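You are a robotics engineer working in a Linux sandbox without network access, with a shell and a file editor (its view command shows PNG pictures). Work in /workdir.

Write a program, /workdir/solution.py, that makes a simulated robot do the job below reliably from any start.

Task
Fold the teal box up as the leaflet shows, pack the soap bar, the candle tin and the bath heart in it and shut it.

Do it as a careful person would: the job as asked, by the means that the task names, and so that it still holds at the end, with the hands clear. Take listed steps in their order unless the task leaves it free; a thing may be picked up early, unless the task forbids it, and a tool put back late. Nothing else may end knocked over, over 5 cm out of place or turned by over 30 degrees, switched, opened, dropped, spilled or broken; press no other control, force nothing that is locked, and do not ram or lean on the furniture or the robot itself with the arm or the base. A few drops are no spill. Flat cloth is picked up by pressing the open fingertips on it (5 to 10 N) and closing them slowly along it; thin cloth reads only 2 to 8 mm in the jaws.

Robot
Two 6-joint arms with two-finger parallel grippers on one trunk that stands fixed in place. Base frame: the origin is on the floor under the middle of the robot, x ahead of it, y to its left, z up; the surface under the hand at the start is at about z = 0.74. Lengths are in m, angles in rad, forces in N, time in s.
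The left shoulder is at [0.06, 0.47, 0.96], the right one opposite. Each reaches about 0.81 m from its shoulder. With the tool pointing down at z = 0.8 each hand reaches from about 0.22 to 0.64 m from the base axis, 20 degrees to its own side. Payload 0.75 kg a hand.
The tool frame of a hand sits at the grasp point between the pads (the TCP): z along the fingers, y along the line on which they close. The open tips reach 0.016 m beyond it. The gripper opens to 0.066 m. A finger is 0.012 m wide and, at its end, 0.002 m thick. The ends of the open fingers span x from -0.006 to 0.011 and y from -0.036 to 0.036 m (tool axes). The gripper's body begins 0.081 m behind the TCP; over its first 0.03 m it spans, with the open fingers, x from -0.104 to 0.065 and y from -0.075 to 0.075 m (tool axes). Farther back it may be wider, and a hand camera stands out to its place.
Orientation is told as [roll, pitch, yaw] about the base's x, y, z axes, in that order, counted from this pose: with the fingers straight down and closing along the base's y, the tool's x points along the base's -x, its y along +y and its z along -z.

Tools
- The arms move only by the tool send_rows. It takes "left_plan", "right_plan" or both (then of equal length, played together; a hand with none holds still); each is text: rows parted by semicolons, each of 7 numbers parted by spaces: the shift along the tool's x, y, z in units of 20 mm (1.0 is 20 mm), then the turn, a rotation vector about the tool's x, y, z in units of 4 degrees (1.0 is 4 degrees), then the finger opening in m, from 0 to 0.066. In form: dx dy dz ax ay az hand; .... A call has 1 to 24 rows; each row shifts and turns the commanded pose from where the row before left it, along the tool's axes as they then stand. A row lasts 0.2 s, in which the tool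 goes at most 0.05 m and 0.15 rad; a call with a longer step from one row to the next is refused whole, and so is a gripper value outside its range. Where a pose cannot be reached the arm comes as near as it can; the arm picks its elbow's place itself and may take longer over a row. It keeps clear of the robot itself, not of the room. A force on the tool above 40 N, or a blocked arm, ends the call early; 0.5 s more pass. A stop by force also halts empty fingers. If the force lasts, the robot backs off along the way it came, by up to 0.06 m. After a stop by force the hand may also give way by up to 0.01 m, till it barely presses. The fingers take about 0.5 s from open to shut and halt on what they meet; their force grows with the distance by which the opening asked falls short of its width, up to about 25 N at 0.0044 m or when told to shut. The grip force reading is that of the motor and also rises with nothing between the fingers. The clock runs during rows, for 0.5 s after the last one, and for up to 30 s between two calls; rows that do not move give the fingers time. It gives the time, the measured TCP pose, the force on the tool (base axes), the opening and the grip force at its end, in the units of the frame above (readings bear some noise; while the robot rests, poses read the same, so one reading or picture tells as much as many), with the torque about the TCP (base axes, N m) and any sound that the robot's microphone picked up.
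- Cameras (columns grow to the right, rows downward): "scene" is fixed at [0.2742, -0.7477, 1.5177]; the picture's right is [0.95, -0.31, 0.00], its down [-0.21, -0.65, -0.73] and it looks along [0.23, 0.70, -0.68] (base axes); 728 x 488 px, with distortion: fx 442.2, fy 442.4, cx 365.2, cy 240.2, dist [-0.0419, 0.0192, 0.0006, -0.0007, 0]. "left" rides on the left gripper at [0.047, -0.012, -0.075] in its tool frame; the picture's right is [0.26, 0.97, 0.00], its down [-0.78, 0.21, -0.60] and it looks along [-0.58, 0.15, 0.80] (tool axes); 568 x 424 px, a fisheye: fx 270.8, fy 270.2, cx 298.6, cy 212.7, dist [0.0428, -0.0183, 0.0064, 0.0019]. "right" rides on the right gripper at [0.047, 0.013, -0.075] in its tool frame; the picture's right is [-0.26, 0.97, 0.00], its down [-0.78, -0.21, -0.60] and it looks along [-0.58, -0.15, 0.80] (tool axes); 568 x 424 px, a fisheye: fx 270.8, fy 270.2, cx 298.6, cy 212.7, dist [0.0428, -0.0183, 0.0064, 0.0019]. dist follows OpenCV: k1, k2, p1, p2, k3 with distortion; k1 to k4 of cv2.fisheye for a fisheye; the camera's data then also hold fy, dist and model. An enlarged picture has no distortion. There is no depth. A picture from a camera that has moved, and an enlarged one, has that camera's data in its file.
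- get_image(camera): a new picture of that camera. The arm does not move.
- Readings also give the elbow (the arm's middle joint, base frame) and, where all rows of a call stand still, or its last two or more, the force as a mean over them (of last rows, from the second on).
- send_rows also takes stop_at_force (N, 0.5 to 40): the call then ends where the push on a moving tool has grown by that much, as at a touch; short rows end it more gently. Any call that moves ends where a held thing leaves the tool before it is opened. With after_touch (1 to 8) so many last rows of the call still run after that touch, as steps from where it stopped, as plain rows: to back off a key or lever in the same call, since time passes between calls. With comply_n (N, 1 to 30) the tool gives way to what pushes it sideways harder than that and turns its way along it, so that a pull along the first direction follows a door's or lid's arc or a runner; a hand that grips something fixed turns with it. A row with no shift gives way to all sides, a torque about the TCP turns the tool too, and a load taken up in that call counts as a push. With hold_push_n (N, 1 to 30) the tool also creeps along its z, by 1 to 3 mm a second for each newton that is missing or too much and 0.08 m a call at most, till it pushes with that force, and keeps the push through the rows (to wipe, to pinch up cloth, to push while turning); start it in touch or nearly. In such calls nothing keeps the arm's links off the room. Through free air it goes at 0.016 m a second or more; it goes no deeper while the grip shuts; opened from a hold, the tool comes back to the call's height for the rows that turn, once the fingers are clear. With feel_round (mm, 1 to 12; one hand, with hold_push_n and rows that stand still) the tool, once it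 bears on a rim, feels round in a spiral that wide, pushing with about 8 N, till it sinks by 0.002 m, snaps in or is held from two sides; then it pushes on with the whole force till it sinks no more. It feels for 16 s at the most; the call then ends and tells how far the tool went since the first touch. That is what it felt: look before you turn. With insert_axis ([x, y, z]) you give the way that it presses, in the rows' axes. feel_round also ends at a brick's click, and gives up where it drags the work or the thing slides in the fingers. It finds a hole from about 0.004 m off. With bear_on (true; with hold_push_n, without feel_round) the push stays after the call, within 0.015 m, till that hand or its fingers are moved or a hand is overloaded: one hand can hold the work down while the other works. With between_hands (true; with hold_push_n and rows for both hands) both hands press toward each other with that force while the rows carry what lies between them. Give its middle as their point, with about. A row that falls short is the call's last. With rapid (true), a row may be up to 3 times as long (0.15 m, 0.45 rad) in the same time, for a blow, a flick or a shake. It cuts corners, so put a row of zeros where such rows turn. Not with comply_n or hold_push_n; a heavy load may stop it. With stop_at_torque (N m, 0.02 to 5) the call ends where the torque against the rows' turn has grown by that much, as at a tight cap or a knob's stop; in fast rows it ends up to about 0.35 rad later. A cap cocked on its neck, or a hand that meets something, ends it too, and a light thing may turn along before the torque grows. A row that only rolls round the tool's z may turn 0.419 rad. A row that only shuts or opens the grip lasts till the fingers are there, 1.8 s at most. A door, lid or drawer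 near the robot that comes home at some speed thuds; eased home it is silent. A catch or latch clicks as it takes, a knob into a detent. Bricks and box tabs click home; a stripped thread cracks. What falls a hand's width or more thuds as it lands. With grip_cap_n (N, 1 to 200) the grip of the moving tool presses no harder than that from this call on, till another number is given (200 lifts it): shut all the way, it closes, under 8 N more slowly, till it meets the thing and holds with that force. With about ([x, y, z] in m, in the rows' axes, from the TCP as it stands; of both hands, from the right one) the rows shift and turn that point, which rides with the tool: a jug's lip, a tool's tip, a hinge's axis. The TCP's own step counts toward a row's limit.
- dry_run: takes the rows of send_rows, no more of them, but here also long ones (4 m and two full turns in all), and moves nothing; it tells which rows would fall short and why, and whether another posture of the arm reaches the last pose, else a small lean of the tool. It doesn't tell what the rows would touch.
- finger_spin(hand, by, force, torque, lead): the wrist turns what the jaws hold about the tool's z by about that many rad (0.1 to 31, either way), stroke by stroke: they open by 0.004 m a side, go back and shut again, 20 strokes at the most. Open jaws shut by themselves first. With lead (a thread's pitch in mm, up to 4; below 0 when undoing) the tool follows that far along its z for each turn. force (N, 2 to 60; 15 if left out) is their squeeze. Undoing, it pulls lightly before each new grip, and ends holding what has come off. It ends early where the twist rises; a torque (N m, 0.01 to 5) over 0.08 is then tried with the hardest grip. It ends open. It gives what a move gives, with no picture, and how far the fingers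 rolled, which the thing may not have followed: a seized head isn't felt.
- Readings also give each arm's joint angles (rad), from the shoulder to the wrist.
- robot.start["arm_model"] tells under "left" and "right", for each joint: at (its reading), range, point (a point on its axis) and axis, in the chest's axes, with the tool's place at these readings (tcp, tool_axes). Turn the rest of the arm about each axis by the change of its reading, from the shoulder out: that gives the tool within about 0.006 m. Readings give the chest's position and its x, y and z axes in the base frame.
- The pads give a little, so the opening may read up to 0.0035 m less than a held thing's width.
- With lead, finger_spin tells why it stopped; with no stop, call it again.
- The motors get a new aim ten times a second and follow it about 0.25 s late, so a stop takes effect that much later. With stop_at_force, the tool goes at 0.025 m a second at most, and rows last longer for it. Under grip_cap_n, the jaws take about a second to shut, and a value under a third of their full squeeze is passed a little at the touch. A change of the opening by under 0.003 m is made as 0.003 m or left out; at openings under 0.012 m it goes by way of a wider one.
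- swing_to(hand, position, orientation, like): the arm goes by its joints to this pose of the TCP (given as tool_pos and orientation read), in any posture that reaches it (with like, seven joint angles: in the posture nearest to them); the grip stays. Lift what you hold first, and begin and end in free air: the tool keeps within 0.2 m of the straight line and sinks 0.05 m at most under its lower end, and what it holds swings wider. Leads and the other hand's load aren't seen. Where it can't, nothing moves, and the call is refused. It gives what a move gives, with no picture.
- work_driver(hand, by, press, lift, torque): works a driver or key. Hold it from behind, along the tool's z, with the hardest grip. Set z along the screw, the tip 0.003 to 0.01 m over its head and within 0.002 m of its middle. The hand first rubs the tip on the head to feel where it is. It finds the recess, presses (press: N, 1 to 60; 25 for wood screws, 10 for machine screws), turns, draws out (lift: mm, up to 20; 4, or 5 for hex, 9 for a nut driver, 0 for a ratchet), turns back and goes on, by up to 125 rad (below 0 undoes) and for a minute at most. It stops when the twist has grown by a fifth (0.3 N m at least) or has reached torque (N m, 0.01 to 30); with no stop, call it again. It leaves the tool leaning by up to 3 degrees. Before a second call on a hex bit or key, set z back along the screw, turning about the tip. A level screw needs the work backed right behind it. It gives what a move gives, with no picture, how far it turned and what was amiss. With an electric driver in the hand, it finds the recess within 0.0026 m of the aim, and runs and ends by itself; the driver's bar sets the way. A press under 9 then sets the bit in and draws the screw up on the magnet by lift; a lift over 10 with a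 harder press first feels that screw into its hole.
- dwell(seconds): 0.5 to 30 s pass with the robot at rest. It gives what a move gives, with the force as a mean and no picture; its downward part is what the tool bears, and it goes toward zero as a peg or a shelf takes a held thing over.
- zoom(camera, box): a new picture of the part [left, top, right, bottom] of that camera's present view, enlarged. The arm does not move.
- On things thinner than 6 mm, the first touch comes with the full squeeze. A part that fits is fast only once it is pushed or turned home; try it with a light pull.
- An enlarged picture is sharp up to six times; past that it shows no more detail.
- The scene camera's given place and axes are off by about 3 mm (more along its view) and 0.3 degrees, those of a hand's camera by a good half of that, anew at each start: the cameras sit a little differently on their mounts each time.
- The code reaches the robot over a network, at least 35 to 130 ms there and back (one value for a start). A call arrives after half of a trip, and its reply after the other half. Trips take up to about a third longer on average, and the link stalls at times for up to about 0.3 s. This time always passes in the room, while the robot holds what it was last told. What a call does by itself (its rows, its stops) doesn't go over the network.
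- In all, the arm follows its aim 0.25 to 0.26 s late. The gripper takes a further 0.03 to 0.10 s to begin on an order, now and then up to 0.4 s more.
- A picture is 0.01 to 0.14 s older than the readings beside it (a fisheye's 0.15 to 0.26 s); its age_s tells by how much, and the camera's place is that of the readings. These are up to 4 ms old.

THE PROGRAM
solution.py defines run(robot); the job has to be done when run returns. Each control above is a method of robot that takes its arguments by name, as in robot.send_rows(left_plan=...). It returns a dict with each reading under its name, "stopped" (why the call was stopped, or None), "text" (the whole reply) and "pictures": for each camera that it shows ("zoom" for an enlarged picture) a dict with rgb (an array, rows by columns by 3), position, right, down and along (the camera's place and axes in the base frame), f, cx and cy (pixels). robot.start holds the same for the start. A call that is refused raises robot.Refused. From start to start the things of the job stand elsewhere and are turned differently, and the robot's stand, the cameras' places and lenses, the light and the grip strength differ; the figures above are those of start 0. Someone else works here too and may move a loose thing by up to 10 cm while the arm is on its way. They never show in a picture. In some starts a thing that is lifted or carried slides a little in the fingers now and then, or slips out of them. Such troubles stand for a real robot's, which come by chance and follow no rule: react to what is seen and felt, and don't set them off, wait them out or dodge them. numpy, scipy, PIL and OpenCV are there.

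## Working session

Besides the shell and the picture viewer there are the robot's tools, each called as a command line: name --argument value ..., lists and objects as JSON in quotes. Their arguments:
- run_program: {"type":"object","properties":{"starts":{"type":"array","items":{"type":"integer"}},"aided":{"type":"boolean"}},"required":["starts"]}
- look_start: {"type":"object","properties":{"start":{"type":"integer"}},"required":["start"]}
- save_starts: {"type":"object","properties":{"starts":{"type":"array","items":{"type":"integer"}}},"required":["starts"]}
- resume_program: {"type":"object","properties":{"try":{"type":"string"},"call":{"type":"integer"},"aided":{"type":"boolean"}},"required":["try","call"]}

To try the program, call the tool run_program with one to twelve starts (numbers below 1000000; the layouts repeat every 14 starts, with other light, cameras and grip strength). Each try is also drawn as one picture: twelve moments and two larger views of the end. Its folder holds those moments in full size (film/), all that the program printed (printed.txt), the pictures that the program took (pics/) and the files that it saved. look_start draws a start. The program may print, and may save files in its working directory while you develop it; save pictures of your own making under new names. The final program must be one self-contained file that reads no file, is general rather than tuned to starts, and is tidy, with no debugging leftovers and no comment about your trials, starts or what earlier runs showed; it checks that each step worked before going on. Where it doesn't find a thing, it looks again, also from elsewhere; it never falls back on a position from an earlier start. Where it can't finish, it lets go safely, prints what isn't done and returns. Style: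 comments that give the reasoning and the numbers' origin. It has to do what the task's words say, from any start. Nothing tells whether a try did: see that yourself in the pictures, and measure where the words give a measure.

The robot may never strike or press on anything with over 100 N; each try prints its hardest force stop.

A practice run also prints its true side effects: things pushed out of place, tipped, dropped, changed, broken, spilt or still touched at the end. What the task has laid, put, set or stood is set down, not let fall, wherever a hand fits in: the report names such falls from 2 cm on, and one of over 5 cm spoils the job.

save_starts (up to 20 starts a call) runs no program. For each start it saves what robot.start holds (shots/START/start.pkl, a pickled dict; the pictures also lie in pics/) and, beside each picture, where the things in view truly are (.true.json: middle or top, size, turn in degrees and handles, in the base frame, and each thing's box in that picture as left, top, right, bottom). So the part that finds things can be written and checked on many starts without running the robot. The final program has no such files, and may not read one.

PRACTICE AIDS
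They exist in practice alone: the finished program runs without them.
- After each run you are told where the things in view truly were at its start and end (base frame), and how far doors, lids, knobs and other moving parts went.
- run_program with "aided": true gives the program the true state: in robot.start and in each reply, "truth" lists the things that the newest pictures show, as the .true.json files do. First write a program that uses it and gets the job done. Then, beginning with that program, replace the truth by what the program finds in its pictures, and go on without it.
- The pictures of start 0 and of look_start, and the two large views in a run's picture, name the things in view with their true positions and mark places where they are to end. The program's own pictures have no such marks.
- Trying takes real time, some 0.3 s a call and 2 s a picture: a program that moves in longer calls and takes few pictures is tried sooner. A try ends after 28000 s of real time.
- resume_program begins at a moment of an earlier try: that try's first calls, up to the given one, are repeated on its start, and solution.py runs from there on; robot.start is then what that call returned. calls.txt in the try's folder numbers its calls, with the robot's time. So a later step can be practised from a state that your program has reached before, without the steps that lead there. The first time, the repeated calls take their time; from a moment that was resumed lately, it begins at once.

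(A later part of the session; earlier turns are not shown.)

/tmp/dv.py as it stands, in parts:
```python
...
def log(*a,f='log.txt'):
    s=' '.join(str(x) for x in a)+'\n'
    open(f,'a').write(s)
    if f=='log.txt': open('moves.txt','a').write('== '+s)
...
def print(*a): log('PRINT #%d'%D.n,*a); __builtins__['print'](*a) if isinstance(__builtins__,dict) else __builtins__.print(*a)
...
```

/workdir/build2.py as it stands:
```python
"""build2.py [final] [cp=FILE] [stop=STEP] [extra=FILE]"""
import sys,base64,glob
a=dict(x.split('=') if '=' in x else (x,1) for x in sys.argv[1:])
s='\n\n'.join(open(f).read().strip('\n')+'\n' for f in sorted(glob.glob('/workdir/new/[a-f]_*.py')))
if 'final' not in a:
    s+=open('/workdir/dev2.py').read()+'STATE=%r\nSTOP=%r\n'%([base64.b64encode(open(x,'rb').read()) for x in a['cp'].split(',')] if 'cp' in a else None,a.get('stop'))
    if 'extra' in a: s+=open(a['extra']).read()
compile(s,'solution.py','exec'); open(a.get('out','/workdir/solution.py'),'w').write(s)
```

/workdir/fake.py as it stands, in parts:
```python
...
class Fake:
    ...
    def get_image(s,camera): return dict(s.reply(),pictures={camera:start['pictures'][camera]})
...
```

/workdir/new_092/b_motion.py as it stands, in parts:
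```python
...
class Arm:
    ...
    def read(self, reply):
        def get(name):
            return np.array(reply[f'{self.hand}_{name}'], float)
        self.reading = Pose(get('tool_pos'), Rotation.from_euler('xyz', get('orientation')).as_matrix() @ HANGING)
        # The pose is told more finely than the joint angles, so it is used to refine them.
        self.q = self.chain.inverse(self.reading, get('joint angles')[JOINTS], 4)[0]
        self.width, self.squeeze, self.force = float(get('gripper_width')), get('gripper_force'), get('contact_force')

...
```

View /workdir/runs/092_start235/film.png

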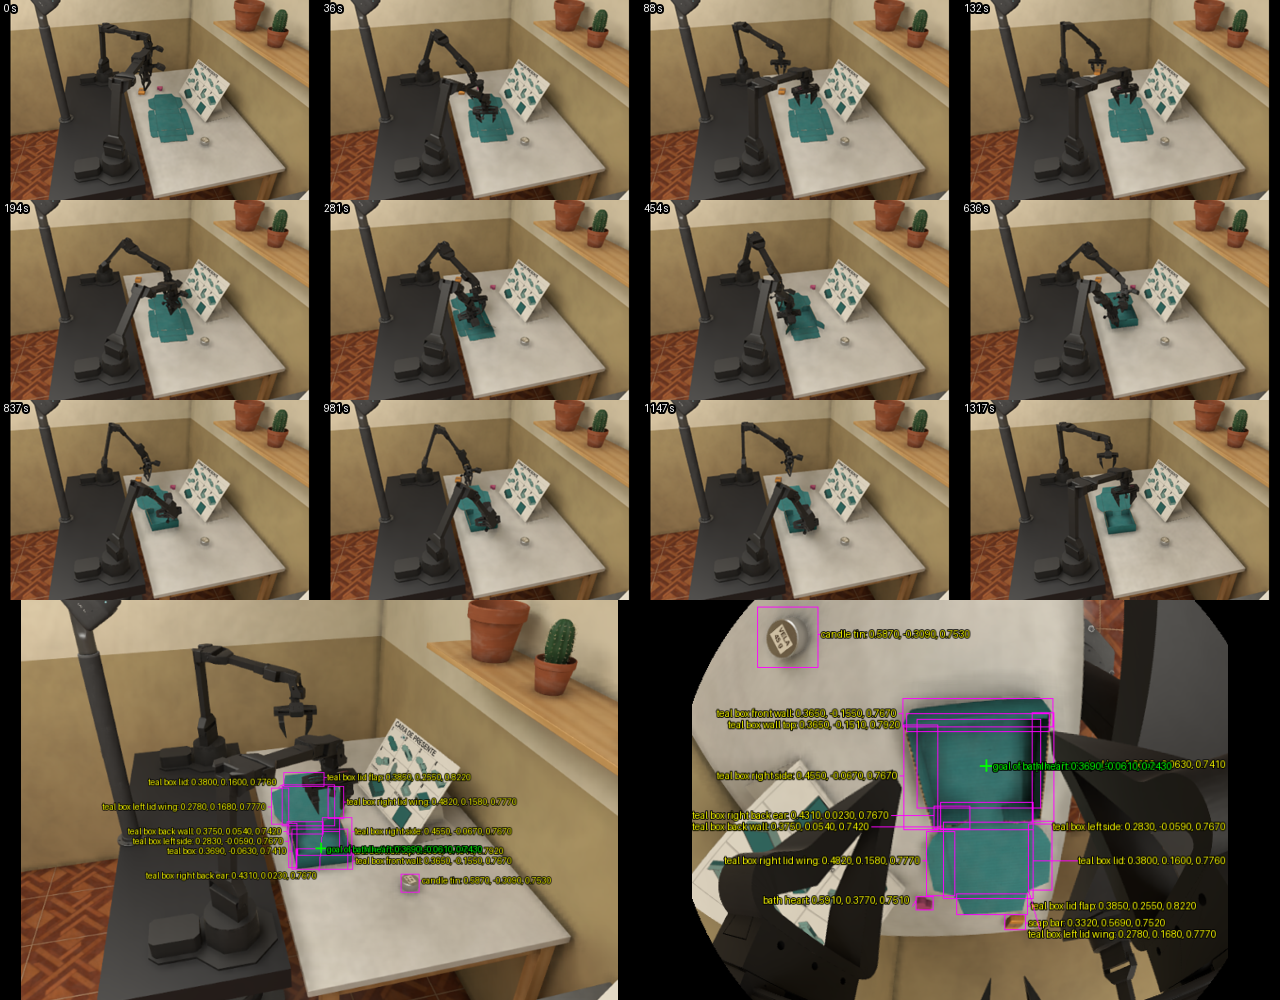

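```bash
cd /workdir && cat > mont.py <<'EOF'
import sys,cv2,glob,numpy as np
run=sys.argv[1]; c=int(sys.argv[2]); w=int(sys.argv[3]); h=int(w*424/568)
fs=sum([sorted(glob.glob(f'runs/{run}/pics/{int(n):03d}_*.png')) for n in sys.argv[4:]],[])
W=np.zeros((h*((len(fs)+c-1)//c),w*c,3),np.uint8)
for i,f in enumerate(fs):
    im=cv2.resize((255*(cv2.imread(f)/255.)**0.7).astype(np.uint8),(w,h),interpolation=cv2.INTER_AREA)
    cv2.putText(im,f.split('/')[-1][:-4],(3,16),0,0.55,(0,0,255),2); W[i//c*h:i//c*h+h,i%c*w:i%c*w+w]=im
cv2.imwrite('pics/s.png',W)
EOF
python3 mont.py 092_start235 3 520 242 243 361 374 375 390 391 393 394; cat dev2.py
```

```text
# ======== development hooks (not part of the final program)
import base64, sys, os, pickle, types, time, traceback, zlib
np.set_printoptions(precision=1, suppress=True, linewidth=220)
NAMES={'teal box':'floor','teal box lid':'lid','teal box inner wall':'inner','teal box back wall':'back','teal box front wall':'front','teal box wall top':'top','teal box right side':'sideR','teal box left side':'sideL','teal box right lid wing':'wingR','teal box left lid wing':'wingL','teal box right front ear':'front earR','teal box left front ear':'front earL','teal box right back ear':'back earR','teal box left back ear':'back earL','teal box lid flap':'flap'}
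_mod=types.ModuleType('solmod'); sys.modules['solmod']=_mod
for _c in (Pose,Box,Chain,Row,Arm,Rig,Find,Leaflet,Job,View,Sighting,Place): _c.__module__='solmod'; setattr(_mod,_c.__name__,_c)
class D: n=0; t=0.; truth={}; job=None; saving=True; oracle=False; sense={}
def log(*a,f='log.txt'):
    s=' '.join(str(x) for x in a)+'\n'
    open(f,'a').write(s)
    if f=='log.txt': open('moves.txt','a').write('== '+s)
def short(n): return n.replace('front ear','fe').replace('back ear','be').replace('side','s').replace('wing','w')
def who(k=2):
    fr=sys._getframe(k); return '%s:%d'%(fr.f_code.co_name,fr.f_lineno)
def print(*a): log('PRINT #%d'%D.n,*a); __builtins__['print'](*a) if isinstance(__builtins__,dict) else __builtins__.print(*a)
def wrap_method(cls,name):
    def deco(f):
        old=getattr(cls,name); setattr(cls,name,lambda *a,**k: f(old,*a,**k)); return f
    return deco
@wrap_method(Rig,'call')
def _(old,self,tool,**k):
    class Spy:
        Refused=self.robot.Refused
        def __getattr__(s,name):
            def f(**kk):
                D.n+=1; r=getattr(rb,name)(**kk); D.t=r.get('time',D.t); D.reply=r
                D.truth.update({t['name']:dict(t,n=D.n) for t in r.get('truth') or [] if 'pictures' in r and r['pictures']})
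                D.now={NAMES[t['name']]:t['now'] for t in r.get('truth') or [] if 'now' in t and t['name'] in NAMES}
                for line in r['text'].split('\n'):
                    if line.startswith('heard'): log('   #%d'%D.n,line[:110],f='moves.txt' if 'click' in line else 'log.txt')
                if 'command' in r['text'] and not r.get('stopped'): log('   #%d text:'%D.n,[l[:260] for l in r['text'].split('\n') if 'command' in l])
                if r.get('stopped'): log('   #%d stop:'%D.n,r['stopped'][:130],f='moves.txt')
                return r
            return f
    rb=self.robot; self.robot=Spy()
    try: return old(self,tool,**k)
    finally: self.robot=rb
@wrap_method(Rig,'move')
def _(old,self,paths,*a,**k):
    w=who(3)
    try: old(self,paths,*a,**k)
    finally:
        s=''
        for h in paths:
            arm=self.arms[h]; b=D.job.box; tip=arm.tip()
            s+=' | %s uvz %s err %s F %s w %.1f sq %.0f'%(h[0],np.r_[b.local(tip),(tip[2]-TABLE)*1000].round().astype(int),((arm.tool().p-arm.goal().p)*1000).round().astype(int),arm.force.round().astype(int),arm.width*1000,arm.squeeze)
        log('#%d %s'%(D.n,w)+s,*['%s %.0f'%(short(n),D.now[n]) for n in D.job.expected if n in D.now],f='moves.txt')
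@wrap_method(Rig,'picture')
def _(old,self,name):
    v=old(self,name); v.n=D.n
    if D.saving:
        p=D.reply['pictures'][name]
        pickle.dump(dict(pic=dict(p,rgb=cv2.imencode('.png',p['rgb'])[1]),name=name,camera=tuple(v.camera[:2]),q=getattr(v,'q',None),lens=getattr(v,'lens',None),truth=D.reply.get('truth'),box=(D.job.box.pose,D.job.box.angles),leaflet=D.job.leaflet,width=self.arms[name].width if name!='scene' else 0,by=who(4)),open('v%04d_%s.pkl'%(D.n,name[0]),'wb'))
    return v
def tight(job,hand,path,*a,**k):
    m=job.margins(hand,path,*a,**k); return ' '.join('%s=%.2f'%(n.replace(' ','_'),x) for n,x in m.items() if x<0.35),min(m.values())
@wrap_method(Planner,'best')
def _(old,self,hand,options,*a,**k):
    c=old(self,hand,options,*a,**k); o=[x for x in options if x.choice is c][0]; s,m=tight(self,hand,o.path,*a,**k)
    if s: log('   plan',who(3),hand[0],s,f='log.txt' if m<0.1 else 'moves.txt')
    return c
@wrap_method(Planner,'best_pair')
def _(old,self,hand,options,helpers,box=None,touch=(),helper_touch=()):
    a,b=old(self,hand,options,helpers,box,touch,helper_touch); A=[x for x in options if x.choice is a][0]; B=[x for x in helpers if x.choice is b][0]
    for h,o,t,av in ((hand,A,touch,B.path),(other(hand),B,helper_touch,None)):
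        s,m=tight(self,h,o.path,box,t,av)
        if s: log('   plan',who(3),h[0],s,f='log.txt' if m<0.1 else 'moves.txt')
    return a,b
@wrap_method(Hands,'plan_carry')
def _(old,self,name,*a):
    r=old(self,name,*a); s,m=tight(self,r[1],r[2:],touch=(name,),avoid=[self.arms[other(r[1])].goal()])
    if s and who(3).startswith('carry'): log('   plan',who(3),r[1][0],s,f='log.txt' if m<0.1 else 'moves.txt')
    return r
@wrap_method(Planner,'route')
def _(old,self,goals,held=0.):
    lack,legs=old(self,goals,held)
    if lack>0.002 or len(legs)>1: log('   route',who(4),'lack %.1f legs %d'%(lack*1000,len(legs)),f='log.txt' if lack>0.004 else 'moves.txt')
    return lack,legs
@wrap_method(Hands,'drag')
def _(old,self,name,spot): log('   drag',name,self.gifts[name].point[:2]*1000,spot[:2]*1000); old(self,name,spot)
_wrongness=wrongness
def wrongness(views,box,*a):
    w=0. if D.oracle else _wrongness(views,box,*a); c=who()
    if not c.startswith('badness'): log('   #%d wrongness %.3f'%(D.n,w),who(3),f='log.txt' if w>0.008 else 'moves.txt')
    return w
@wrap_method(Job,'track')
def _(old,self,*a):
    box,w=old(self,*a); D.wrong=w
    if w>0.025: log('   #%d track wrong %.3f'%(D.n,w))
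    return box,w
def truth_of_box(box,T):
    N={NAMES[n]:t for n,t in T.items() if n in NAMES}; B=box.folded({n:t['now'] for n,t in N.items() if 'now' in t})
    names=[n for n in N if not n.startswith('wing')]
    if len(names)<3: return None,N
    mid=lambda n:(PANELS[n].outline.min(0)+PANELS[n].outline.max(0))*500
    A=np.array([B.local(B.at(n,*mid(n)[:2]))/1000 for n in names]); Bt=np.array([N[n]['centre'][:2] for n in names])
    a,b=A-A.mean(0),Bt-Bt.mean(0); yaw=np.arctan2((a[:,0]*b[:,1]-a[:,1]*b[:,0]).sum(),(a*b).sum())
    return B.placed(np.r_[Bt.mean(0)-turn(UP*yaw)[:2,:2]@A.mean(0),yaw]),N
def gifts_line(job,T):
    return ' '.join('%s(%.0f,%.0f)%s'%(n.split()[0],*f.point[:2]*1000,'e%.0f'%(1000*np.linalg.norm(f.point[:2]-T[n]['centre'][:2])) if n in T else '') for n,f in job.gifts.items())
@wrap_method(Job,'look')
def _(old,self):
    ex=dict(self.expected); before=self.box; n0=D.n; D.wrong=0; old(self)
    T={k:t for k,t in D.truth.items() if t['n']>n0}; B,N=truth_of_box(self.box,T); b=self.box
    s='  look #%d %.0fs (%.0f,%.0f,%.1f) w%.3f'%(D.n,D.t,*b.pose[:2]*1000,np.degrees(b.pose[2]),D.wrong)
    if B: s+=' e(%.0f,%.0f,%.1f)'%(*(b.pose-B.pose)[:2]*1000,np.degrees(wrap(b.pose[2]-B.pose[2])))
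    for n in PANELS:
        if n in ex or abs(b[n]-before[n])>6 or (B and abs(b[n]-B[n])>7 and not (self.locked and n in LOCKED)): s+=' %s %.0f'%(short(n),b[n])+('/%.0f'%B[n] if B and n in N else '')
    key={n:f.point for n,f in self.gifts.items()}
    if key.keys()!=D.sense.keys() or any(np.linalg.norm(key[n]-D.sense[n])>0.012 for n in key) or any(n in T and np.linalg.norm(key[n][:2]-T[n]['centre'][:2])>0.012 for n in key): s+=' '+gifts_line(self,T); D.sense=key
    log(s)
@wrap_method(Job,'attempt')
def _(old,self,action,*a):
    if D.saving and self.lid_hand:
        rb=self.rig.robot; self.rig.robot=None; t=self.table; self.table=(t/CELL).clip(0,255).astype(np.uint8)
        open('cp%04d.pkl'%D.n,'wb').write(zlib.compress(pickle.dumps((self,D.n)))); self.rig.robot=rb; self.table=t
    log('#%d'%D.n,self.steps()[len(self.finished)].name if self.lid_hand else '',getattr(action,'__name__','').replace('<lambda>',''),*[x if isinstance(x,str) else x*[1000,1000,57.3] for x in a if isinstance(x,(str,np.ndarray))])
    c=time.process_time(); old(self,action,*a)
    log('   cpu %.1f'%(time.process_time()-c),f='moves.txt')
    if STOP and STOP in self.finished+[self.steps()[len(self.finished)].name]*bool(self.steps()[len(self.finished)].done()): raise SystemExit
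@wrap_method(Job,'calibrate')
def _(old,self,views):
    old(self,views)
    if D.oracle: return
    for h,a in self.arms.items(): log('  ',h,'off',np.degrees(a.offset),'mount',a.mount[:3]*1000,np.degrees(a.mount[3:]),f='moves.txt')
    log('   leaflet',self.leaflet and '%.0f,%.0f,%.0f'%(*self.leaflet.foot[:2]*1000,compass(self.leaflet.axes[:,0])-90))
_adjust=adjust
def adjust(rig,s):
    b,m=_adjust(rig,s); log('   adjust',len(s),[x.support for x in s],m,f='moves.txt'); return b,m
@wrap_method(Job,'__init__')
def _(old,self,rig): old(self,rig); D.job=self
_run=run
def run(robot):
    D.now={}
    try:
        if STATE:
            job,D.n=min((pickle.loads(zlib.decompress(base64.b64decode(x))) for x in STATE),key=lambda x: sum(np.abs(a.reading.p-robot.start[h+'_tool_pos']).sum() for h,a in x[0].arms.items())); job.rig.robot=robot; job.table=job.table.astype(np.float32)*CELL; D.job=job
            if 'patch' in globals(): patch(job)
            try: job.carry_on(); print('done')
            except Stuck as e: print('stuck',e)
        else: _run(robot)
    except SystemExit: log('stopped on purpose')
    except Exception: log(traceback.format_exc())
    log('end #%d %.0f s'%(D.n,D.t),dict((k,v) for k,v in D.job.count.items() if v>2))
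```

View /workdir/pics/s.png

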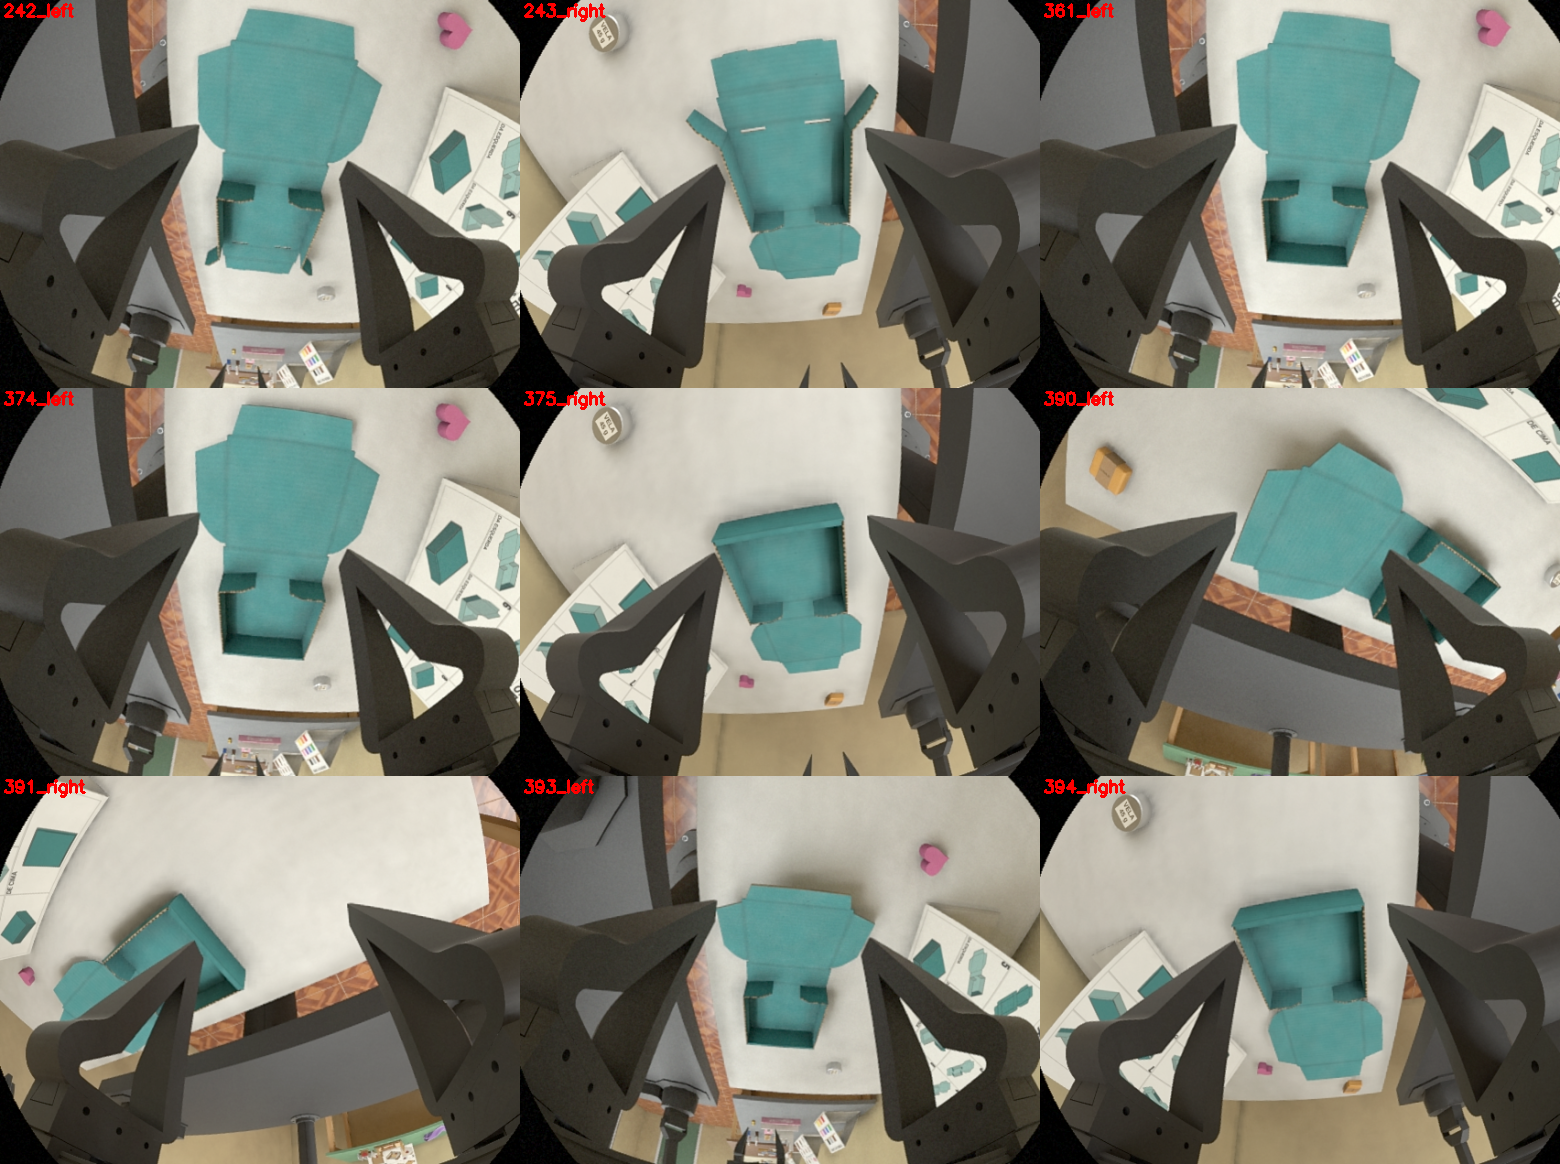

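```bash
cd /workdir && cat > /tmp/st.py <<'EOF'
import glob,re,numpy as np
rows=[]
for f in sorted(glob.glob('runs/0[6-9]*_start*/log.txt')):
    L=open(f).read().split('\n')
    if not L[0].startswith('#0'): continue
    ang={}; hist={}; step=''; raises=[]; rolls=0
    for l in L:
        if l.startswith('#'): step=l
        if l.startswith('  look'):
            if 'ear' in step:
                n=re.search(r'(back|front) ear(\w)',step); k=n.group(1)[0]+'e'+n.group(2)
                m=re.search(k+r' (-?\d+)(/-?\d+)?',l)
                if m: hist.setdefault(k,[]).append(m.group(1)+(m.group(2) or ''))
            if 'raise the back' in step:
                m=re.search(r' back (-?\d+)\S* lid (-?\d+)',l)
                if m: raises.append(m.group(1)+'+'+m.group(2))
            if 'roll the front' in step and ' front ' in l: rolls+=1
    if hist: rows.append((f[5:-8],hist,raises,rolls))
for n,h,r,ro in rows:
    lo=min([int(v[-1].split('/')[0]) for k,v in h.items()]); 
    if lo<88 or len(r)>1 or any(len(v)>1 for v in h.values()): print(n,' '.join(k+':'+','.join(v) for k,v in h.items()),'raise',r,'rolls',ro)
for k in ('be','fe'):
    a=np.array([int(v[0].split('/')[0]) for n,h,r,ro in rows for kk,v in h.items() if kk.startswith(k)]); print(k,len(a),np.percentile(a,[0,2,5,10,25,50,75,90,98,100]))
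e=np.array([[int(x) for x in s.split('/')] for n,h,r,ro in rows for v in h.values() for s in v if '/' in s]); print(len(e), len(e) and np.percentile(e[:,0]-e[:,1],[0,5,25,50,75,95,100]))
EOF
python3 /tmp/st.py
```

```text
Traceback (most recent call last):
  File "/tmp/st.py", line 11, in <module>
    n=re.search(r'(back|front) ear(\w)',step); k=n.group(1)[0]+'e'+n.group(2)
                                                 ^^^^^^^
AttributeError: 'NoneType' object has no attribute 'group'
```

```bash
cd /workdir && sed -i "s/if 'ear' in step:/if ' ear' in step:/" /tmp/st.py && python3 /tmp/st.py
```

```text
060_start0 beL:90 beR:89 feL:90/90 feR:92/92 raise ['15+2', '37+8'] rolls 1
060_start11 beR:89 beL:91/93 feR:91/90 feL:95/92 raise ['15+-5', '38+6'] rolls 1
060_start12 beL:89 beR:1/92,101 feL:87/87 feR:94/93 raise ['15+0', '38+5'] rolls 1
060_start9 beL:90 beR:93 feL:89/90 feR:92/93 raise ['13+3', '35+11'] rolls 1
061_start15 beL:91 beR:92 feL:87/89 feR:90/92 raise ['13+1', '37+5'] rolls 1
061_start19 beL:86 beR:88 feL:89/91 feR:94/92 raise ['12+-1', '39+3'] rolls 1
061_start20 beL:89 beR:93 feL:90/89 feR:95/93 raise ['12+-2', '41+4'] rolls 1
061_start21 beL:92 beR:14,8,-6,107 feL:91/91 feR:94/92 raise ['13+-2', '36+8'] rolls 1
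061_start27 beL:93 beR:98 feL:91/92 feR:91/92 raise ['12+5', '38+7'] rolls 1
062_start17 beR:98 beL:94 feR:88/86 feL:96/93 raise ['11+3', '40+7'] rolls 1
062_start20 beL:95 beR:94 feL:92/90 feR:95/92 raise ['13+-1', '39+6'] rolls 1
062_start30 beL:93 beR:96 feL:90/88 feR:93/92 raise ['14+2', '34+12'] rolls 1
062_start32 beL:91 beR:90 feL:91/88 feR:95/92 raise ['13+-1', '41+5'] rolls 1
062_start36 beL:89 beR:93 feL:89/89 feR:92/92 raise ['13+-3', '36+8'] rolls 1
063_start100 beL:93 beR:94 feL:91 feR:96 raise ['10+1', '36+8'] rolls 1
063_start101 beR:92 beL:97 feR:88 feL:96 raise ['12+-1', '42+5'] rolls 1
063_start102 beL:93 beR:97 feL:91 feR:94 raise ['16+1', '37+8'] rolls 1
063_start104 beL:91 beR:93 feL:90 feR:96 raise ['12+0', '39+7'] rolls 1
063_start98 beL:90 beR:94 feL:90 feR:92 raise ['11+-0', '39+7'] rolls 1
063_start99 beL:91 beR:97 feL:88 feR:92 raise ['11+0', '37+7'] rolls 1
068_start105 beL:94 beR:96 feL:89 feR:95 raise ['12+0', '38+8'] rolls 1
068_start106 beL:92 beR:93 feL:89 feR:94 raise ['11+-0', '37+7'] rolls 1
068_start107 beL:93 beR:96 feL:92 feR:94 raise ['12+-2', '36+9'] rolls 1
068_start108 beL:92 beR:95 feL:92 feR:96 raise ['16+-7', '40+5'] rolls 1
068_start109 beR:90 beL:97 feR:91 feL:96 raise ['13+-1', '34+12'] rolls 1
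068_start110 beL:94 beR:94 feL:89 feR:95 raise ['12+-0', '41+4'] rolls 1
068_start111 beL:91 beR:94 feL:88 feR:94 raise ['14+1', '37+7'] rolls 1
069_start112 beL:92 beR:92 feL:90 feR:95 raise ['16+2', '40+5'] rolls 1
069_start113 beL:90 beR:97 feL:90 feR:93 raise ['9+1', '39+7'] rolls 1
069_start114 beL:93 beR:98 feL:90 feR:96 raise ['13+-3', '40+5'] rolls 1
069_start115 beR:92 beL:96 feR:89 feL:97 raise ['13+-2', '40+6'] rolls 2
069_start116 beL:93 beR:91 feL:92 feR:95 raise ['12+4', '41+5'] rolls 1
069_start117 beL:87 beR:95 feL:93 feR:95 raise ['12+-1', '39+6'] rolls 1
069_start118 beL:93 beR:96 feL:90 feR:95 raise ['12+-2', '40+6'] rolls 1
069_start131 beL:88 beR:90 feL:93 feR:97 raise ['12+-2', '36+8'] rolls 1
069_start132 beL:92 beR:94 feL:93 feR:95 raise ['12+-1', '40+5'] rolls 1
077_start119 beL:94 beR:92 feL:90 feR:95 raise ['17+-1', '37+9'] rolls 1
077_start120 beL:92 beR:91 feL:91 feR:95 raise ['13+-3', '36+9'] rolls 1
077_start121 beL:92 beR:93 feL:89 feR:94 raise ['13+-2', '38+7'] rolls 1
077_start122 beL:93 beR:94 feL:90 feR:97 raise ['12+-0', '38+7'] rolls 1
077_start143 beR:94 beL:98 feR:87 feL:95 raise ['14+1', '40+5'] rolls 1
077_start151 beR:86 beL:97 feR:90 feL:97 raise ['13+-2', '44+2'] rolls 1
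077_start157 beR:92 beL:97 feR:89 feL:95 raise ['15+-5', '39+6'] rolls 1
077_start165 beR:92 beL:95 feR:90 feL:97 raise ['7+12', '39+9'] rolls 2
077_start171 beR:95 beL:96 feR:90 feL:96 raise ['17+-1', '37+8'] rolls 1
077_start179 beR:90 beL:96 feR:89 feL:96 raise ['14+-3', '37+8'] rolls 1
080_start123 beR:90 beL:96 feR:91 feL:96 raise ['12+-1', '41+5'] rolls 1
080_start124 beL:94 beR:95 feL:87 feR:93 raise ['10+4', '40+6'] rolls 1
080_start125 beL:92 beR:95 feL:88 feR:94 raise ['16+-1', '39+6'] rolls 2
080_start126 beL:94 beR:94 feL:91 feR:95 raise ['12+-1', '38+7'] rolls 1
080_start127 beL:91 beR:95 feL:90 feR:93 raise ['10+0', '37+6'] rolls 1
080_start128 beL:93 beR:93 feL:91 feR:95 raise ['12+-1', '35+11'] rolls 1
080_start129 beR:92 beL:97 feR:89 feL:95 raise ['15+2', '37+8'] rolls 1
080_start130 beL:92 beR:97 feL:90 feR:95 raise ['12+-0', '35+9'] rolls 1
080_start133 beL:94 beR:96 feL:88 feR:94 raise ['15+0', '35+7'] rolls 1
080_start134 beL:91 beR:94 feL:91 feR:94 raise ['12+-1', '39+7'] rolls 1
080_start135 beL:91 beR:91 feL:91 feR:94 raise ['11+6', '34+11'] rolls 1
080_start136 beL:94 beR:96 feL:90 feR:95 raise ['11+-0', '41+5'] rolls 1
085_start209 beL:90 beR:92 feL:87 feR:94 raise ['37+6'] rolls 1
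be 168 [ 1.   86.34 89.   90.   91.   93.   95.   97.   98.   98.  ]
fe 168 [87. 87. 88. 88. 90. 92. 95. 96. 97. 97.]
32 [-91.  -2.  -1.   1.   2.   3.   5.]
```

```bash
cd /workdir && python3 - <<'EOF'
import cv2,numpy as np
ims=[]
for n in (226,242,259,275,289,335,361,374):
    im=cv2.imread(f'runs/092_start235/pics/{n}_left.png')[170:310,210:390]
    im=cv2.resize((255*(im/255.)**0.6).astype(np.uint8),None,fx=2.2,fy=2.2,interpolation=cv2.INTER_CUBIC); cv2.putText(im,str(n),(3,16),0,0.55,(0,0,255),2); ims.append(im)
cv2.imwrite('pics/s.png',np.vstack([np.hstack(ims[:4]),np.hstack(ims[4:])]))
EOF
python3 build2.py stop="roll the front wall"
```

```text
(no output)
```

View /workdir/pics/s.png

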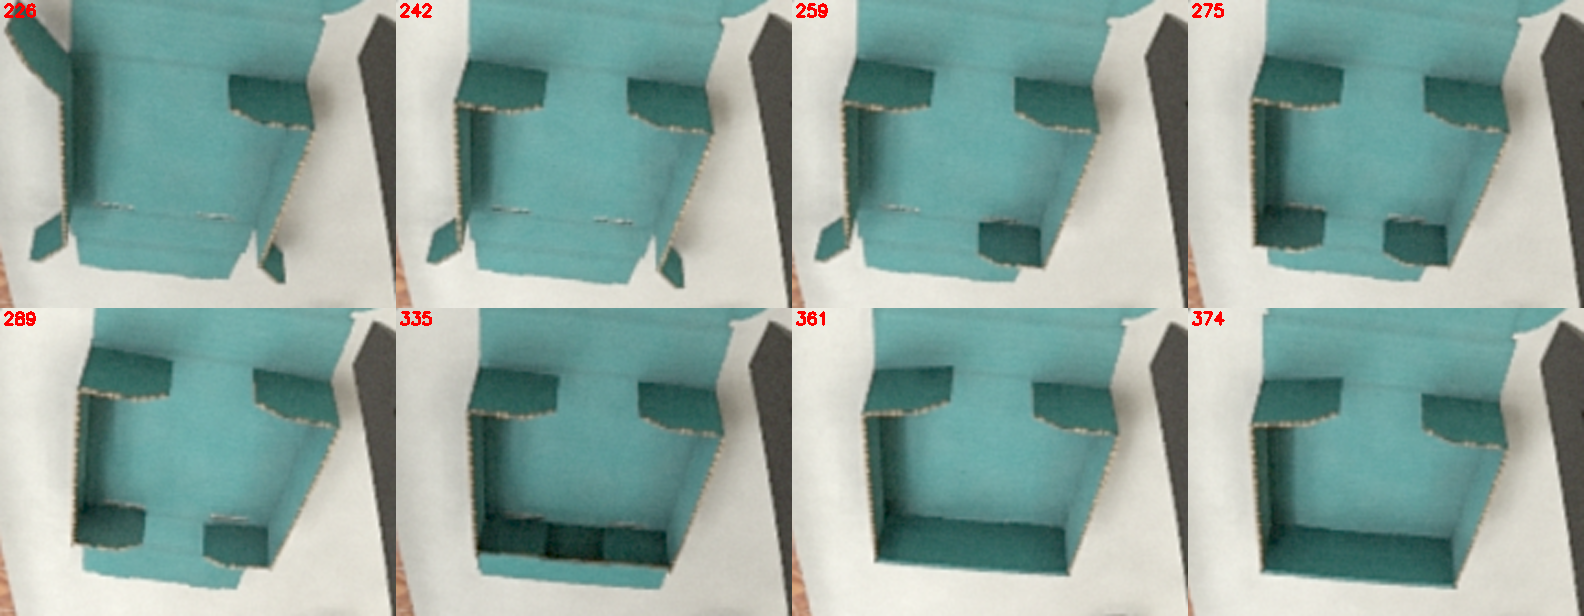

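run_program --starts '[235]' --aided true

```text
start 235: the program ran to its end; ended at 660 s after 293 calls; force stops 0; side effects: none; picture: runs/093_start235/film.png
truly, at the start (base frame, m): teal box middle [0.44, -0.056, 0.741], turned -7.0 degrees; soap bar middle [0.328, 0.366, 0.752], turned -107.0 degrees; teal box inside top [0.441, -0.054, 0.743], turned -7.0 degrees; candle tin middle [0.587, -0.309, 0.753], turned 100.0 degrees; bath heart middle [0.482, 0.382, 0.751], turned 118.0 degrees; teal box left lid wing middle [0.369, 0.188, 0.741], turned to 0.0 degrees (shut 90.0, open 0.0); teal box left side middle [0.329, -0.042, 0.741], turned to 0.0 degrees (shut 90.0, open 0.0); teal box lid middle [0.469, 0.171, 0.741], turned to 0.0 degrees (shut 90.0, open 0.0); teal box left front ear middle [0.314, -0.159, 0.741], turned to -0.0 degrees (shut 90.0, open 0.0); teal box lid flap middle [0.483, 0.278, 0.741], turned to 0.0 degrees (shut 90.0, open 0.0); teal box left back ear middle [0.344, 0.074, 0.741], turned to 0.0 degrees (shut 90.0, open 0.0); teal box front wall middle [0.426, -0.172, 0.741], turned to -0.0 degrees (shut 90.0, open 0.0); teal box back wall middle [0.455, 0.06, 0.741], turned to -0.0 degrees (shut 90.0, open 0.0); teal box wall top middle [0.422, -0.201, 0.741], turned to -0.0 degrees (shut 90.0, open 0.0); teal box inner wall middle [0.418, -0.229, 0.741], turned to 0.0 degrees (shut 90.0, open 0.0); teal box right lid wing middle [0.571, 0.162, 0.741], turned to 0.0 degrees (shut 90.0, open 0.0)
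truly, at the end (base frame, m): teal box middle [0.392, -0.026, 0.742], turned 2.0 degrees; soap bar middle [0.331, 0.568, 0.752], turned -106.0 degrees; teal box inside top [0.392, -0.024, 0.743], turned 2.0 degrees; candle tin middle [0.587, -0.309, 0.753], turned 100.0 degrees; bath heart middle [0.592, 0.375, 0.751], turned 118.0 degrees; teal box wall top middle [0.395, -0.115, 0.793], turned to 81.9 degrees (shut 90.0, open 0.0); teal box front wall middle [0.396, -0.118, 0.767], turned to 89.5 degrees (shut 90.0, open 0.0); teal box inner wall middle [0.395, -0.111, 0.768], turned to 97.2 degrees (shut 90.0, open 0.0); teal box lid flap middle [0.381, 0.31, 0.742], turned to 0.0 degrees (shut 90.0, open 0.0); teal box lid middle [0.385, 0.203, 0.741], turned to -0.0 degrees (shut 90.0, open 0.0); teal box left lid wing middle [0.282, 0.203, 0.742], turned to 0.1 degrees (shut 90.0, open 0.0); teal box right lid wing middle [0.486, 0.21, 0.742], turned to 0.1 degrees (shut 90.0, open 0.0); teal box left side middle [0.306, -0.029, 0.767], turned to 90.0 degrees (shut 90.0, open 0.0); teal box left back ear middle [0.331, 0.06, 0.767], turned to 89.3 degrees (shut 90.0, open 0.0); teal box back wall middle [0.388, 0.091, 0.741], turned to -0.0 degrees (shut 90.0, open 0.0); teal box right side middle [0.479, -0.023, 0.767], turned to 90.0 degrees (shut 90.0, open 0.0)
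truly, parts that move: teal box left lid wing turns from 90 (shut) to 0 (open) degrees: 0 at the start, 0 to 0.1 on the way, 0.1 at the end; teal box left side turns from 90 (shut) to 0 (open) degrees: 0 at the start, 0 to 158.8 on the way, 90 at the end; teal box lid turns from 90 (shut) to 0 (open) degrees: 0 at the start, -0.3 to 0.2 on the way, -0 at the end; teal box left front ear turns from 90 (shut) to 0 (open) degrees: -0 at the start, -71.6 to 172 on the way, 89.6 at the end; teal box lid flap turns from 90 (shut) to 0 (open) degrees: 0 at the start, 0 to 0 on the way, 0 at the end; teal box left back ear turns from 90 (shut) to 0 (open) degrees: 0 at the start, -71.6 to 172 on the way, 89.3 at the end; teal box front wall turns from 90 (shut) to 0 (open) degrees: -0 at the start, -0.1 to 90.6 on the way, 89.5 at the end; teal box back wall turns from 90 (shut) to 0 (open) degrees: -0 at the start, -1 to -0 on the way, -0 at the end
```

```bash
cd /workdir && python3 - <<'EOF'
import glob
calls=[l.split() for l in open('runs/092_start235/calls.txt') if l[0].isdigit()]
im=[c for c in calls if c[3]=='get_image']; fs=sorted(glob.glob('runs/092_start235/pics/*.png'))[3:]
m={c[0]:f.split('/')[-1] for c,f in zip(im,fs)}
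print(' | '.join(' '.join(c[:2]+[m.get(c[0],c[3][:2])]) for c in calls[250:345]))
EOF
tail -22 runs/093_start235/log.txt; tail -42 runs/093_start235/moves.txt | cut -c1-210
```

```text
251 597.4 se | 252 602.5 se | 253 602.6 294_right.png | 254 604.9 se | 255 606.4 se | 256 610.0 se | 257 613.9 se | 258 617.4 se | 259 619.2 se | 260 621.0 se | 261 622.9 se | 262 624.9 se | 263 626.8 se | 264 628.2 se | 265 632.3 se | 266 636.3 se | 267 640.4 se | 268 641.8 se | 269 644.4 se | 270 646.3 se | 271 648.9 se | 272 650.8 se | 273 653.4 se | 274 655.2 se | 275 658.3 se | 276 660.1 se | 277 662.8 se | 278 664.6 se | 279 667.3 se | 280 669.4 se | 281 672.6 se | 282 674.4 se | 283 677.0 se | 284 678.9 se | 285 681.5 se | 286 683.3 se | 287 684.8 se | 288 686.2 se | 289 687.2 se | 290 691.2 se | 291 694.7 se | 292 694.8 335_left.png | 293 694.9 336_right.png | 294 703.2 se | 295 707.0 se | 296 707.2 339_right.png | 297 709.5 se | 298 710.9 se | 299 713.9 se | 300 716.5 se | 301 718.3 se | 302 720.9 se | 303 722.7 se | 304 724.1 se | 305 728.1 se | 306 731.7 se | 307 735.6 se | 308 737.0 se | 309 739.6 se | 310 741.5 se | 311 742.9 se | 312 744.4 se | 313 745.4 se | 314 749.2 se | 315 752.4 se | 316 752.5 361_left.png | 317 752.7 362_right.png | 318 760.1 se | 319 760.2 364_left.png | 320 763.1 se | 321 763.9 se | 322 764.7 se | 323 766.1 se | 324 767.8 se | 325 772.0 se | 326 774.0 se | 327 777.4 se | 328 780.4 se | 329 780.5 374_left.png | 330 780.7 375_right.png | 331 787.2 se | 332 787.4 377_left.png | 333 789.9 se | 334 791.3 se | 335 793.9 se | 336 797.4 se | 337 801.0 se | 338 805.6 dw | 339 809.1 se | 340 812.5 se | 341 813.7 se | 342 817.7 se | 343 821.3 se | 344 821.5 390_left.png | 345 821.6 391_right.png
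#124 fold the sideL 
  look #136 274s (383,-16,1.0) w0.000 e(-6,2,0.3) sL 16
#136 fold the sideL 
  look #153 317s (378,-21,0.3) w0.001 e(-6,2,0.3) sL 94/93 feL -40/-39 beL -39/-38
#153 fold the back earR 
  look #168 354s (378,-21,0.2) w0.001 e(-6,1,0.3) beR 89
#168 fold the back earL 
  look #183 391s (381,-19,0.7) w0.001 e(-6,2,0.3) beL 96
#183 fold the front earR 
  look #198 428s (380,-20,0.6) w0.001 e(-6,2,0.2) feR 90/87
#198 fold the front earL 
  look #213 467s (382,-20,0.6) w0.000 e(-6,1,0.2) feL 97/93
#213 roll the front wall fold_front
  look #226 497s (388,-15,-0.4) w0.000 e(-6,2,0.2) top 10/0 inner 4/16
#226 roll the front wall fold_front
   plan roll_front:1765 r other_arm=0.04
  look #269 603s (388,-26,1.4) w0.000 e(-5,2,0.3) front 53/52 top 41/54 inner 79/65
#269 roll the front wall fold_front
   plan roll_front:1765 r other_arm=-0.37
  look #293 660s (387,-24,2.2) w0.000 e(-6,2,0.3) front 90/90 top 82/82 inner 87/97
stopped on purpose
end #293 660 s {('fold the sideR', 'preparing'): 4, 'roll the front wall': 3}
#254 pinch:1794 | r uvz [-45 -86   8] err [0 2 0] F [ 0  0 -2] w 13.7 sq 2 front 90 top 70 inner 104
#255 seat_tabs:1815 | l uvz [ 66 -97  56] err [ 0 -1  0] F [ 1 -2 29] w 0.0 sq 25 front 90 top 70 inner 104
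#256 pinch:1794 | r uvz [-45 -87   9] err [0 1 0] F [0 0 0] w 8.3 sq 29 front 90 top 71 inner 109
#257 seat_tabs:1815 | l uvz [ 65 -96  56] err [0 0 0] F [ 1 -2 21] w 0.0 sq 25 front 90 top 71 inner 109
#258 pinch:1794 | r uvz [-45 -87   9] err [0 1 0] F [ 0 -1 -1] w 13.3 sq 0 front 90 top 70 inner 108
#259 seat_tabs:1815 | l uvz [ 65 -96  57] err [0 0 0] F [ 0 -1  4] w 0.0 sq 25 front 90 top 70 inner 108
#260 pinch:1794 | r uvz [-45 -87   9] err [0 1 0] F [ 2  4 -2] w 13.3 sq 0 front 90 top 70 inner 108
#261 seat_tabs:1815 | l uvz [ 66 -97  56] err [ 0 -1  0] F [ 2 -4 16] w 0.0 sq 25 front 90 top 70 inner 108
#262 pinch:1794 | r uvz [-45 -87   9] err [0 1 0] F [-4 -3  1] w 8.3 sq 32 front 90 top 71 inner 110
#263 let_up:1517 | l uvz [ 64 -97 127] err [ -2   0 -10] F [ 0  0 -2] w 0.0 sq 25 front 90 top 71 inner 110
#264 seat_tabs:1819 | r uvz [-44 -98  12] err [ 1  2 -1] F [ 2  3 -2] w 65.9 sq 0 front 57 top 54 inner 65
#265 let_up:1517 | r uvz [-40 -96  90] err [ 4  1 -2] F [ 0  0 -1] w 65.9 sq 0 front 52 top 54 inner 65
#267 travel:1321 | l uvz [-37 293 240] err [-7 -3 -3] F [ 3 -2  1] w 64.1 sq 0 | r uvz [ -25 -198  242] err [ 1 -1 -1] F [-1  0 -1] w 65.9 sq 0 front 52 top 54 inner 65
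==   look #269 603s (388,-26,1.4) w0.000 e(-5,2,0.3) front 53/52 top 41/54 inner 79/65
   cpu 5.5
== #269 roll the front wall fold_front
==    plan roll_front:1765 r other_arm=-0.37
#271 travel:1321 | r uvz [ -47 -145  113] err [-2  2  1] F [0 1 1] w 65.9 sq 0 | l uvz [-44  55  73] err [1 0 0] F [-3  5 -1] w 0.0 sq 25
   #272 wrongness 0.000 approach:1482
#273 roll_front:1776 | r uvz [ -45 -145   54] err [0 1 2] F [-2 -1  1] w 65.9 sq 0 | l uvz [-45  56   8] err [0 1 2] F [1 0 1] w 0.0 sq 25 front 52 top 54 inner 65
#274 roll_front:1777 | r uvz [ -46 -146   52] err [-1  0 -1] F [2 0 1] w 65.9 sq 0 | l uvz [-46  57   2] err [-1  2 -1] F [-3  5 24] w 0.0 sq 25 front 52 top 54 inner 65
#275 roll_front:1784 | r uvz [-46 -71  66] err [-1  2  1] F [-1 -6 -2] w 65.9 sq 0 front 90 top 54 inner 65
#276 roll_front:1784 | r uvz [-52 -83  35] err [ -6  -1 -10] F [-2 -4  4] w 23.0 sq 1 front 86 top 69 inner 76
#277 roll_front:1784 | r uvz [-49 -80  20] err [-4  0 -6] F [-4 -8  6] w 22.3 sq 3 front 90 top 75 inner 85
#278 pinch:1794 | r uvz [-47 -78   6] err [-2  1 -2] F [-1 -3  2] w 28.1 sq 1 front 88 top 74 inner 85
#279 pinch:1794 | r uvz [-46 -87   6] err [-1  1 -3] F [ 0  4 -3] w 8.3 sq 23 front 90 top 70 inner 110
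#280 let_up:1517 | l uvz [-47  56  76] err [-1  0 -7] F [ 0 -1 -2] w 0.0 sq 25 front 90 top 70 inner 110
   route seat_tabs:1808 lack -9.5 legs 3
#282 travel:1321 | l uvz [-22 306 241] err [-2 -3 -2] F [ 2 -2  1] w 0.0 sq 25 front 90 top 70 inner 110
#283 travel:1321 | l uvz [ 47 -46  81] err [2 2 0] F [-2  4  2] w 0.0 sq 24 front 90 top 70 inner 110
#284 seat_tabs:1809 | l uvz [ 47 -98  63] err [ 2  0 -2] F [-4  5  1] w 0.0 sq 24 front 90 top 70 inner 110
#285 seat_tabs:1815 | l uvz [ 48 -99  57] err [ 3 -1  1] F [-1  1 18] w 0.0 sq 25 front 90 top 71 inner 109
   #286 heard: click, click
#286 pinch:1794 | r uvz [-44 -89   7] err [ 1 -1 -1] F [ 0  0 -1] w 13.3 sq 0 front 90 top 82 inner 97
#287 let_up:1517 | l uvz [  47 -100  127] err [-1 -1 -9] F [ 0  1 -2] w 0.0 sq 24 front 90 top 82 inner 97
#288 seat_tabs:1819 | r uvz [ -44 -100   11] err [ 1  0 -1] F [ 3  4 -2] w 65.9 sq 0 front 90 top 82 inner 97
#289 let_up:1517 | r uvz [ -45 -101   91] err [ 0 -1 -1] F [-1  0 -2] w 65.9 sq 0 front 90 top 82 inner 97
#291 travel:1321 | l uvz [-29 304 242] err [-8 -4 -2] F [ 3 -2  0] w 65.9 sq 0 | r uvz [ -32 -186  242] err [ 1 -1 -2] F [-1  1 -2] w 65.9 sq 0 front 90 top 82 inner 97
==   look #293 660s (387,-24,2.2) w0.000 e(-6,2,0.3) front 90/90 top 82/82 inner 87/97
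   cpu 4.7
== stopped on purpose
== end #293 660 s {('fold the sideR', 'preparing'): 4, 'roll the front wall': 3}
```

```bash
cd /workdir && cat > solution.py <<'EOF'
def run(robot):
    print(robot.start['left_tool_pos'], robot.start['left_orientation'])
    robot.get_image(camera='scene')
EOF
```

```text
(no output)
```

resume_program --try "092_start235" --call 304

```text
start 235: the program ran to its end; ended at 724 s after 1 calls; force stops 0; side effects: flat box front is still touched; flat box inner is still touched; picture: runs/094_start235/film.png
truly, at the start (base frame, m): teal box middle [0.44, -0.056, 0.741], turned -7.0 degrees; soap bar middle [0.328, 0.366, 0.752], turned -107.0 degrees; teal box inside top [0.441, -0.054, 0.743], turned -7.0 degrees; candle tin middle [0.587, -0.309, 0.753], turned 100.0 degrees; bath heart middle [0.482, 0.382, 0.751], turned 118.0 degrees; teal box left lid wing middle [0.369, 0.188, 0.741], turned to 0.0 degrees (shut 90.0, open 0.0); teal box left side middle [0.329, -0.042, 0.741], turned to 0.0 degrees (shut 90.0, open 0.0); teal box lid middle [0.469, 0.171, 0.741], turned to 0.0 degrees (shut 90.0, open 0.0); teal box left front ear middle [0.314, -0.159, 0.741], turned to -0.0 degrees (shut 90.0, open 0.0); teal box lid flap middle [0.483, 0.278, 0.741], turned to 0.0 degrees (shut 90.0, open 0.0); teal box left back ear middle [0.344, 0.074, 0.741], turned to 0.0 degrees (shut 90.0, open 0.0); teal box front wall middle [0.426, -0.172, 0.741], turned to -0.0 degrees (shut 90.0, open 0.0); teal box back wall middle [0.455, 0.06, 0.741], turned to -0.0 degrees (shut 90.0, open 0.0); teal box wall top middle [0.422, -0.201, 0.741], turned to -0.0 degrees (shut 90.0, open 0.0); teal box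 inner wall middle [0.418, -0.229, 0.741], turned to 0.0 degrees (shut 90.0, open 0.0); teal box right lid wing middle [0.571, 0.162, 0.741], turned to 0.0 degrees (shut 90.0, open 0.0)
truly, at the end (base frame, m): teal box middle [0.397, -0.029, 0.742], turned 1.0 degrees; soap bar middle [0.332, 0.569, 0.752], turned -108.0 degrees; teal box inside top [0.397, -0.027, 0.744], turned 1.0 degrees; candle tin middle [0.587, -0.309, 0.753], turned 100.0 degrees; bath heart middle [0.591, 0.377, 0.751], turned 117.0 degrees; teal box left front ear middle [0.341, -0.118, 0.768], turned to 89.6 degrees (shut 90.0, open 0.0); teal box front wall middle [0.398, -0.12, 0.769], turned to 90.0 degrees (shut 90.0, open 0.0); teal box inner wall middle [0.398, -0.114, 0.771], turned to 110.8 degrees (shut 90.0, open 0.0); teal box wall top middle [0.398, -0.117, 0.795], turned to 69.3 degrees (shut 90.0, open 0.0); teal box left back ear middle [0.337, 0.063, 0.767], turned to 81.4 degrees (shut 90.0, open 0.0); teal box left side middle [0.31, -0.03, 0.768], turned to 90.2 degrees (shut 90.0, open 0.0); teal box right front ear middle [0.455, -0.116, 0.768], turned to 89.6 degrees (shut 90.0, open 0.0); teal box back wall middle [0.394, 0.088, 0.741], turned to 0.4 degrees (shut 90.0, open 0.0); teal box right back ear middle [0.453, 0.061, 0.767], turned to 89.0 degrees (shut 90.0, open 0.0); teal box right side middle [0.483, -0.027, 0.768], turned to 90.2 degrees (shut 90.0, open 0.0); teal box lid middle [0.392, 0.2, 0.741], turned to -0.0 degrees (shut 90.0, open 0.0)
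truly, parts that move: teal box left lid wing turns from 90 (shut) to 0 (open) degrees: 0 at the start, 0 to 0.1 on the way, 0.1 at the end; teal box left side turns from 90 (shut) to 0 (open) degrees: 0 at the start, 0 to 158.6 on the way, 90.2 at the end; teal box lid turns from 90 (shut) to 0 (open) degrees: 0 at the start, -0.4 to 0.1 on the way, -0 at the end; teal box left front ear turns from 90 (shut) to 0 (open) degrees: -0 at the start, -70.9 to 172 on the way, 89.6 at the end; teal box lid flap turns from 90 (shut) to 0 (open) degrees: 0 at the start, 0 to 0 on the way, 0 at the end; teal box left back ear turns from 90 (shut) to 0 (open) degrees: 0 at the start, -70.8 to 172 on the way, 81.4 at the end; teal box front wall turns from 90 (shut) to 0 (open) degrees: -0 at the start, -0.5 to 90.6 on the way, 90 at the end; teal box back wall turns from 90 (shut) to 0 (open) degrees: -0 at the start, -1.3 to 0.4 on the way, 0.4 at the end
[0.3473, 0.0306, 0.8335] [-0.021, 0.005, 0.583]
```

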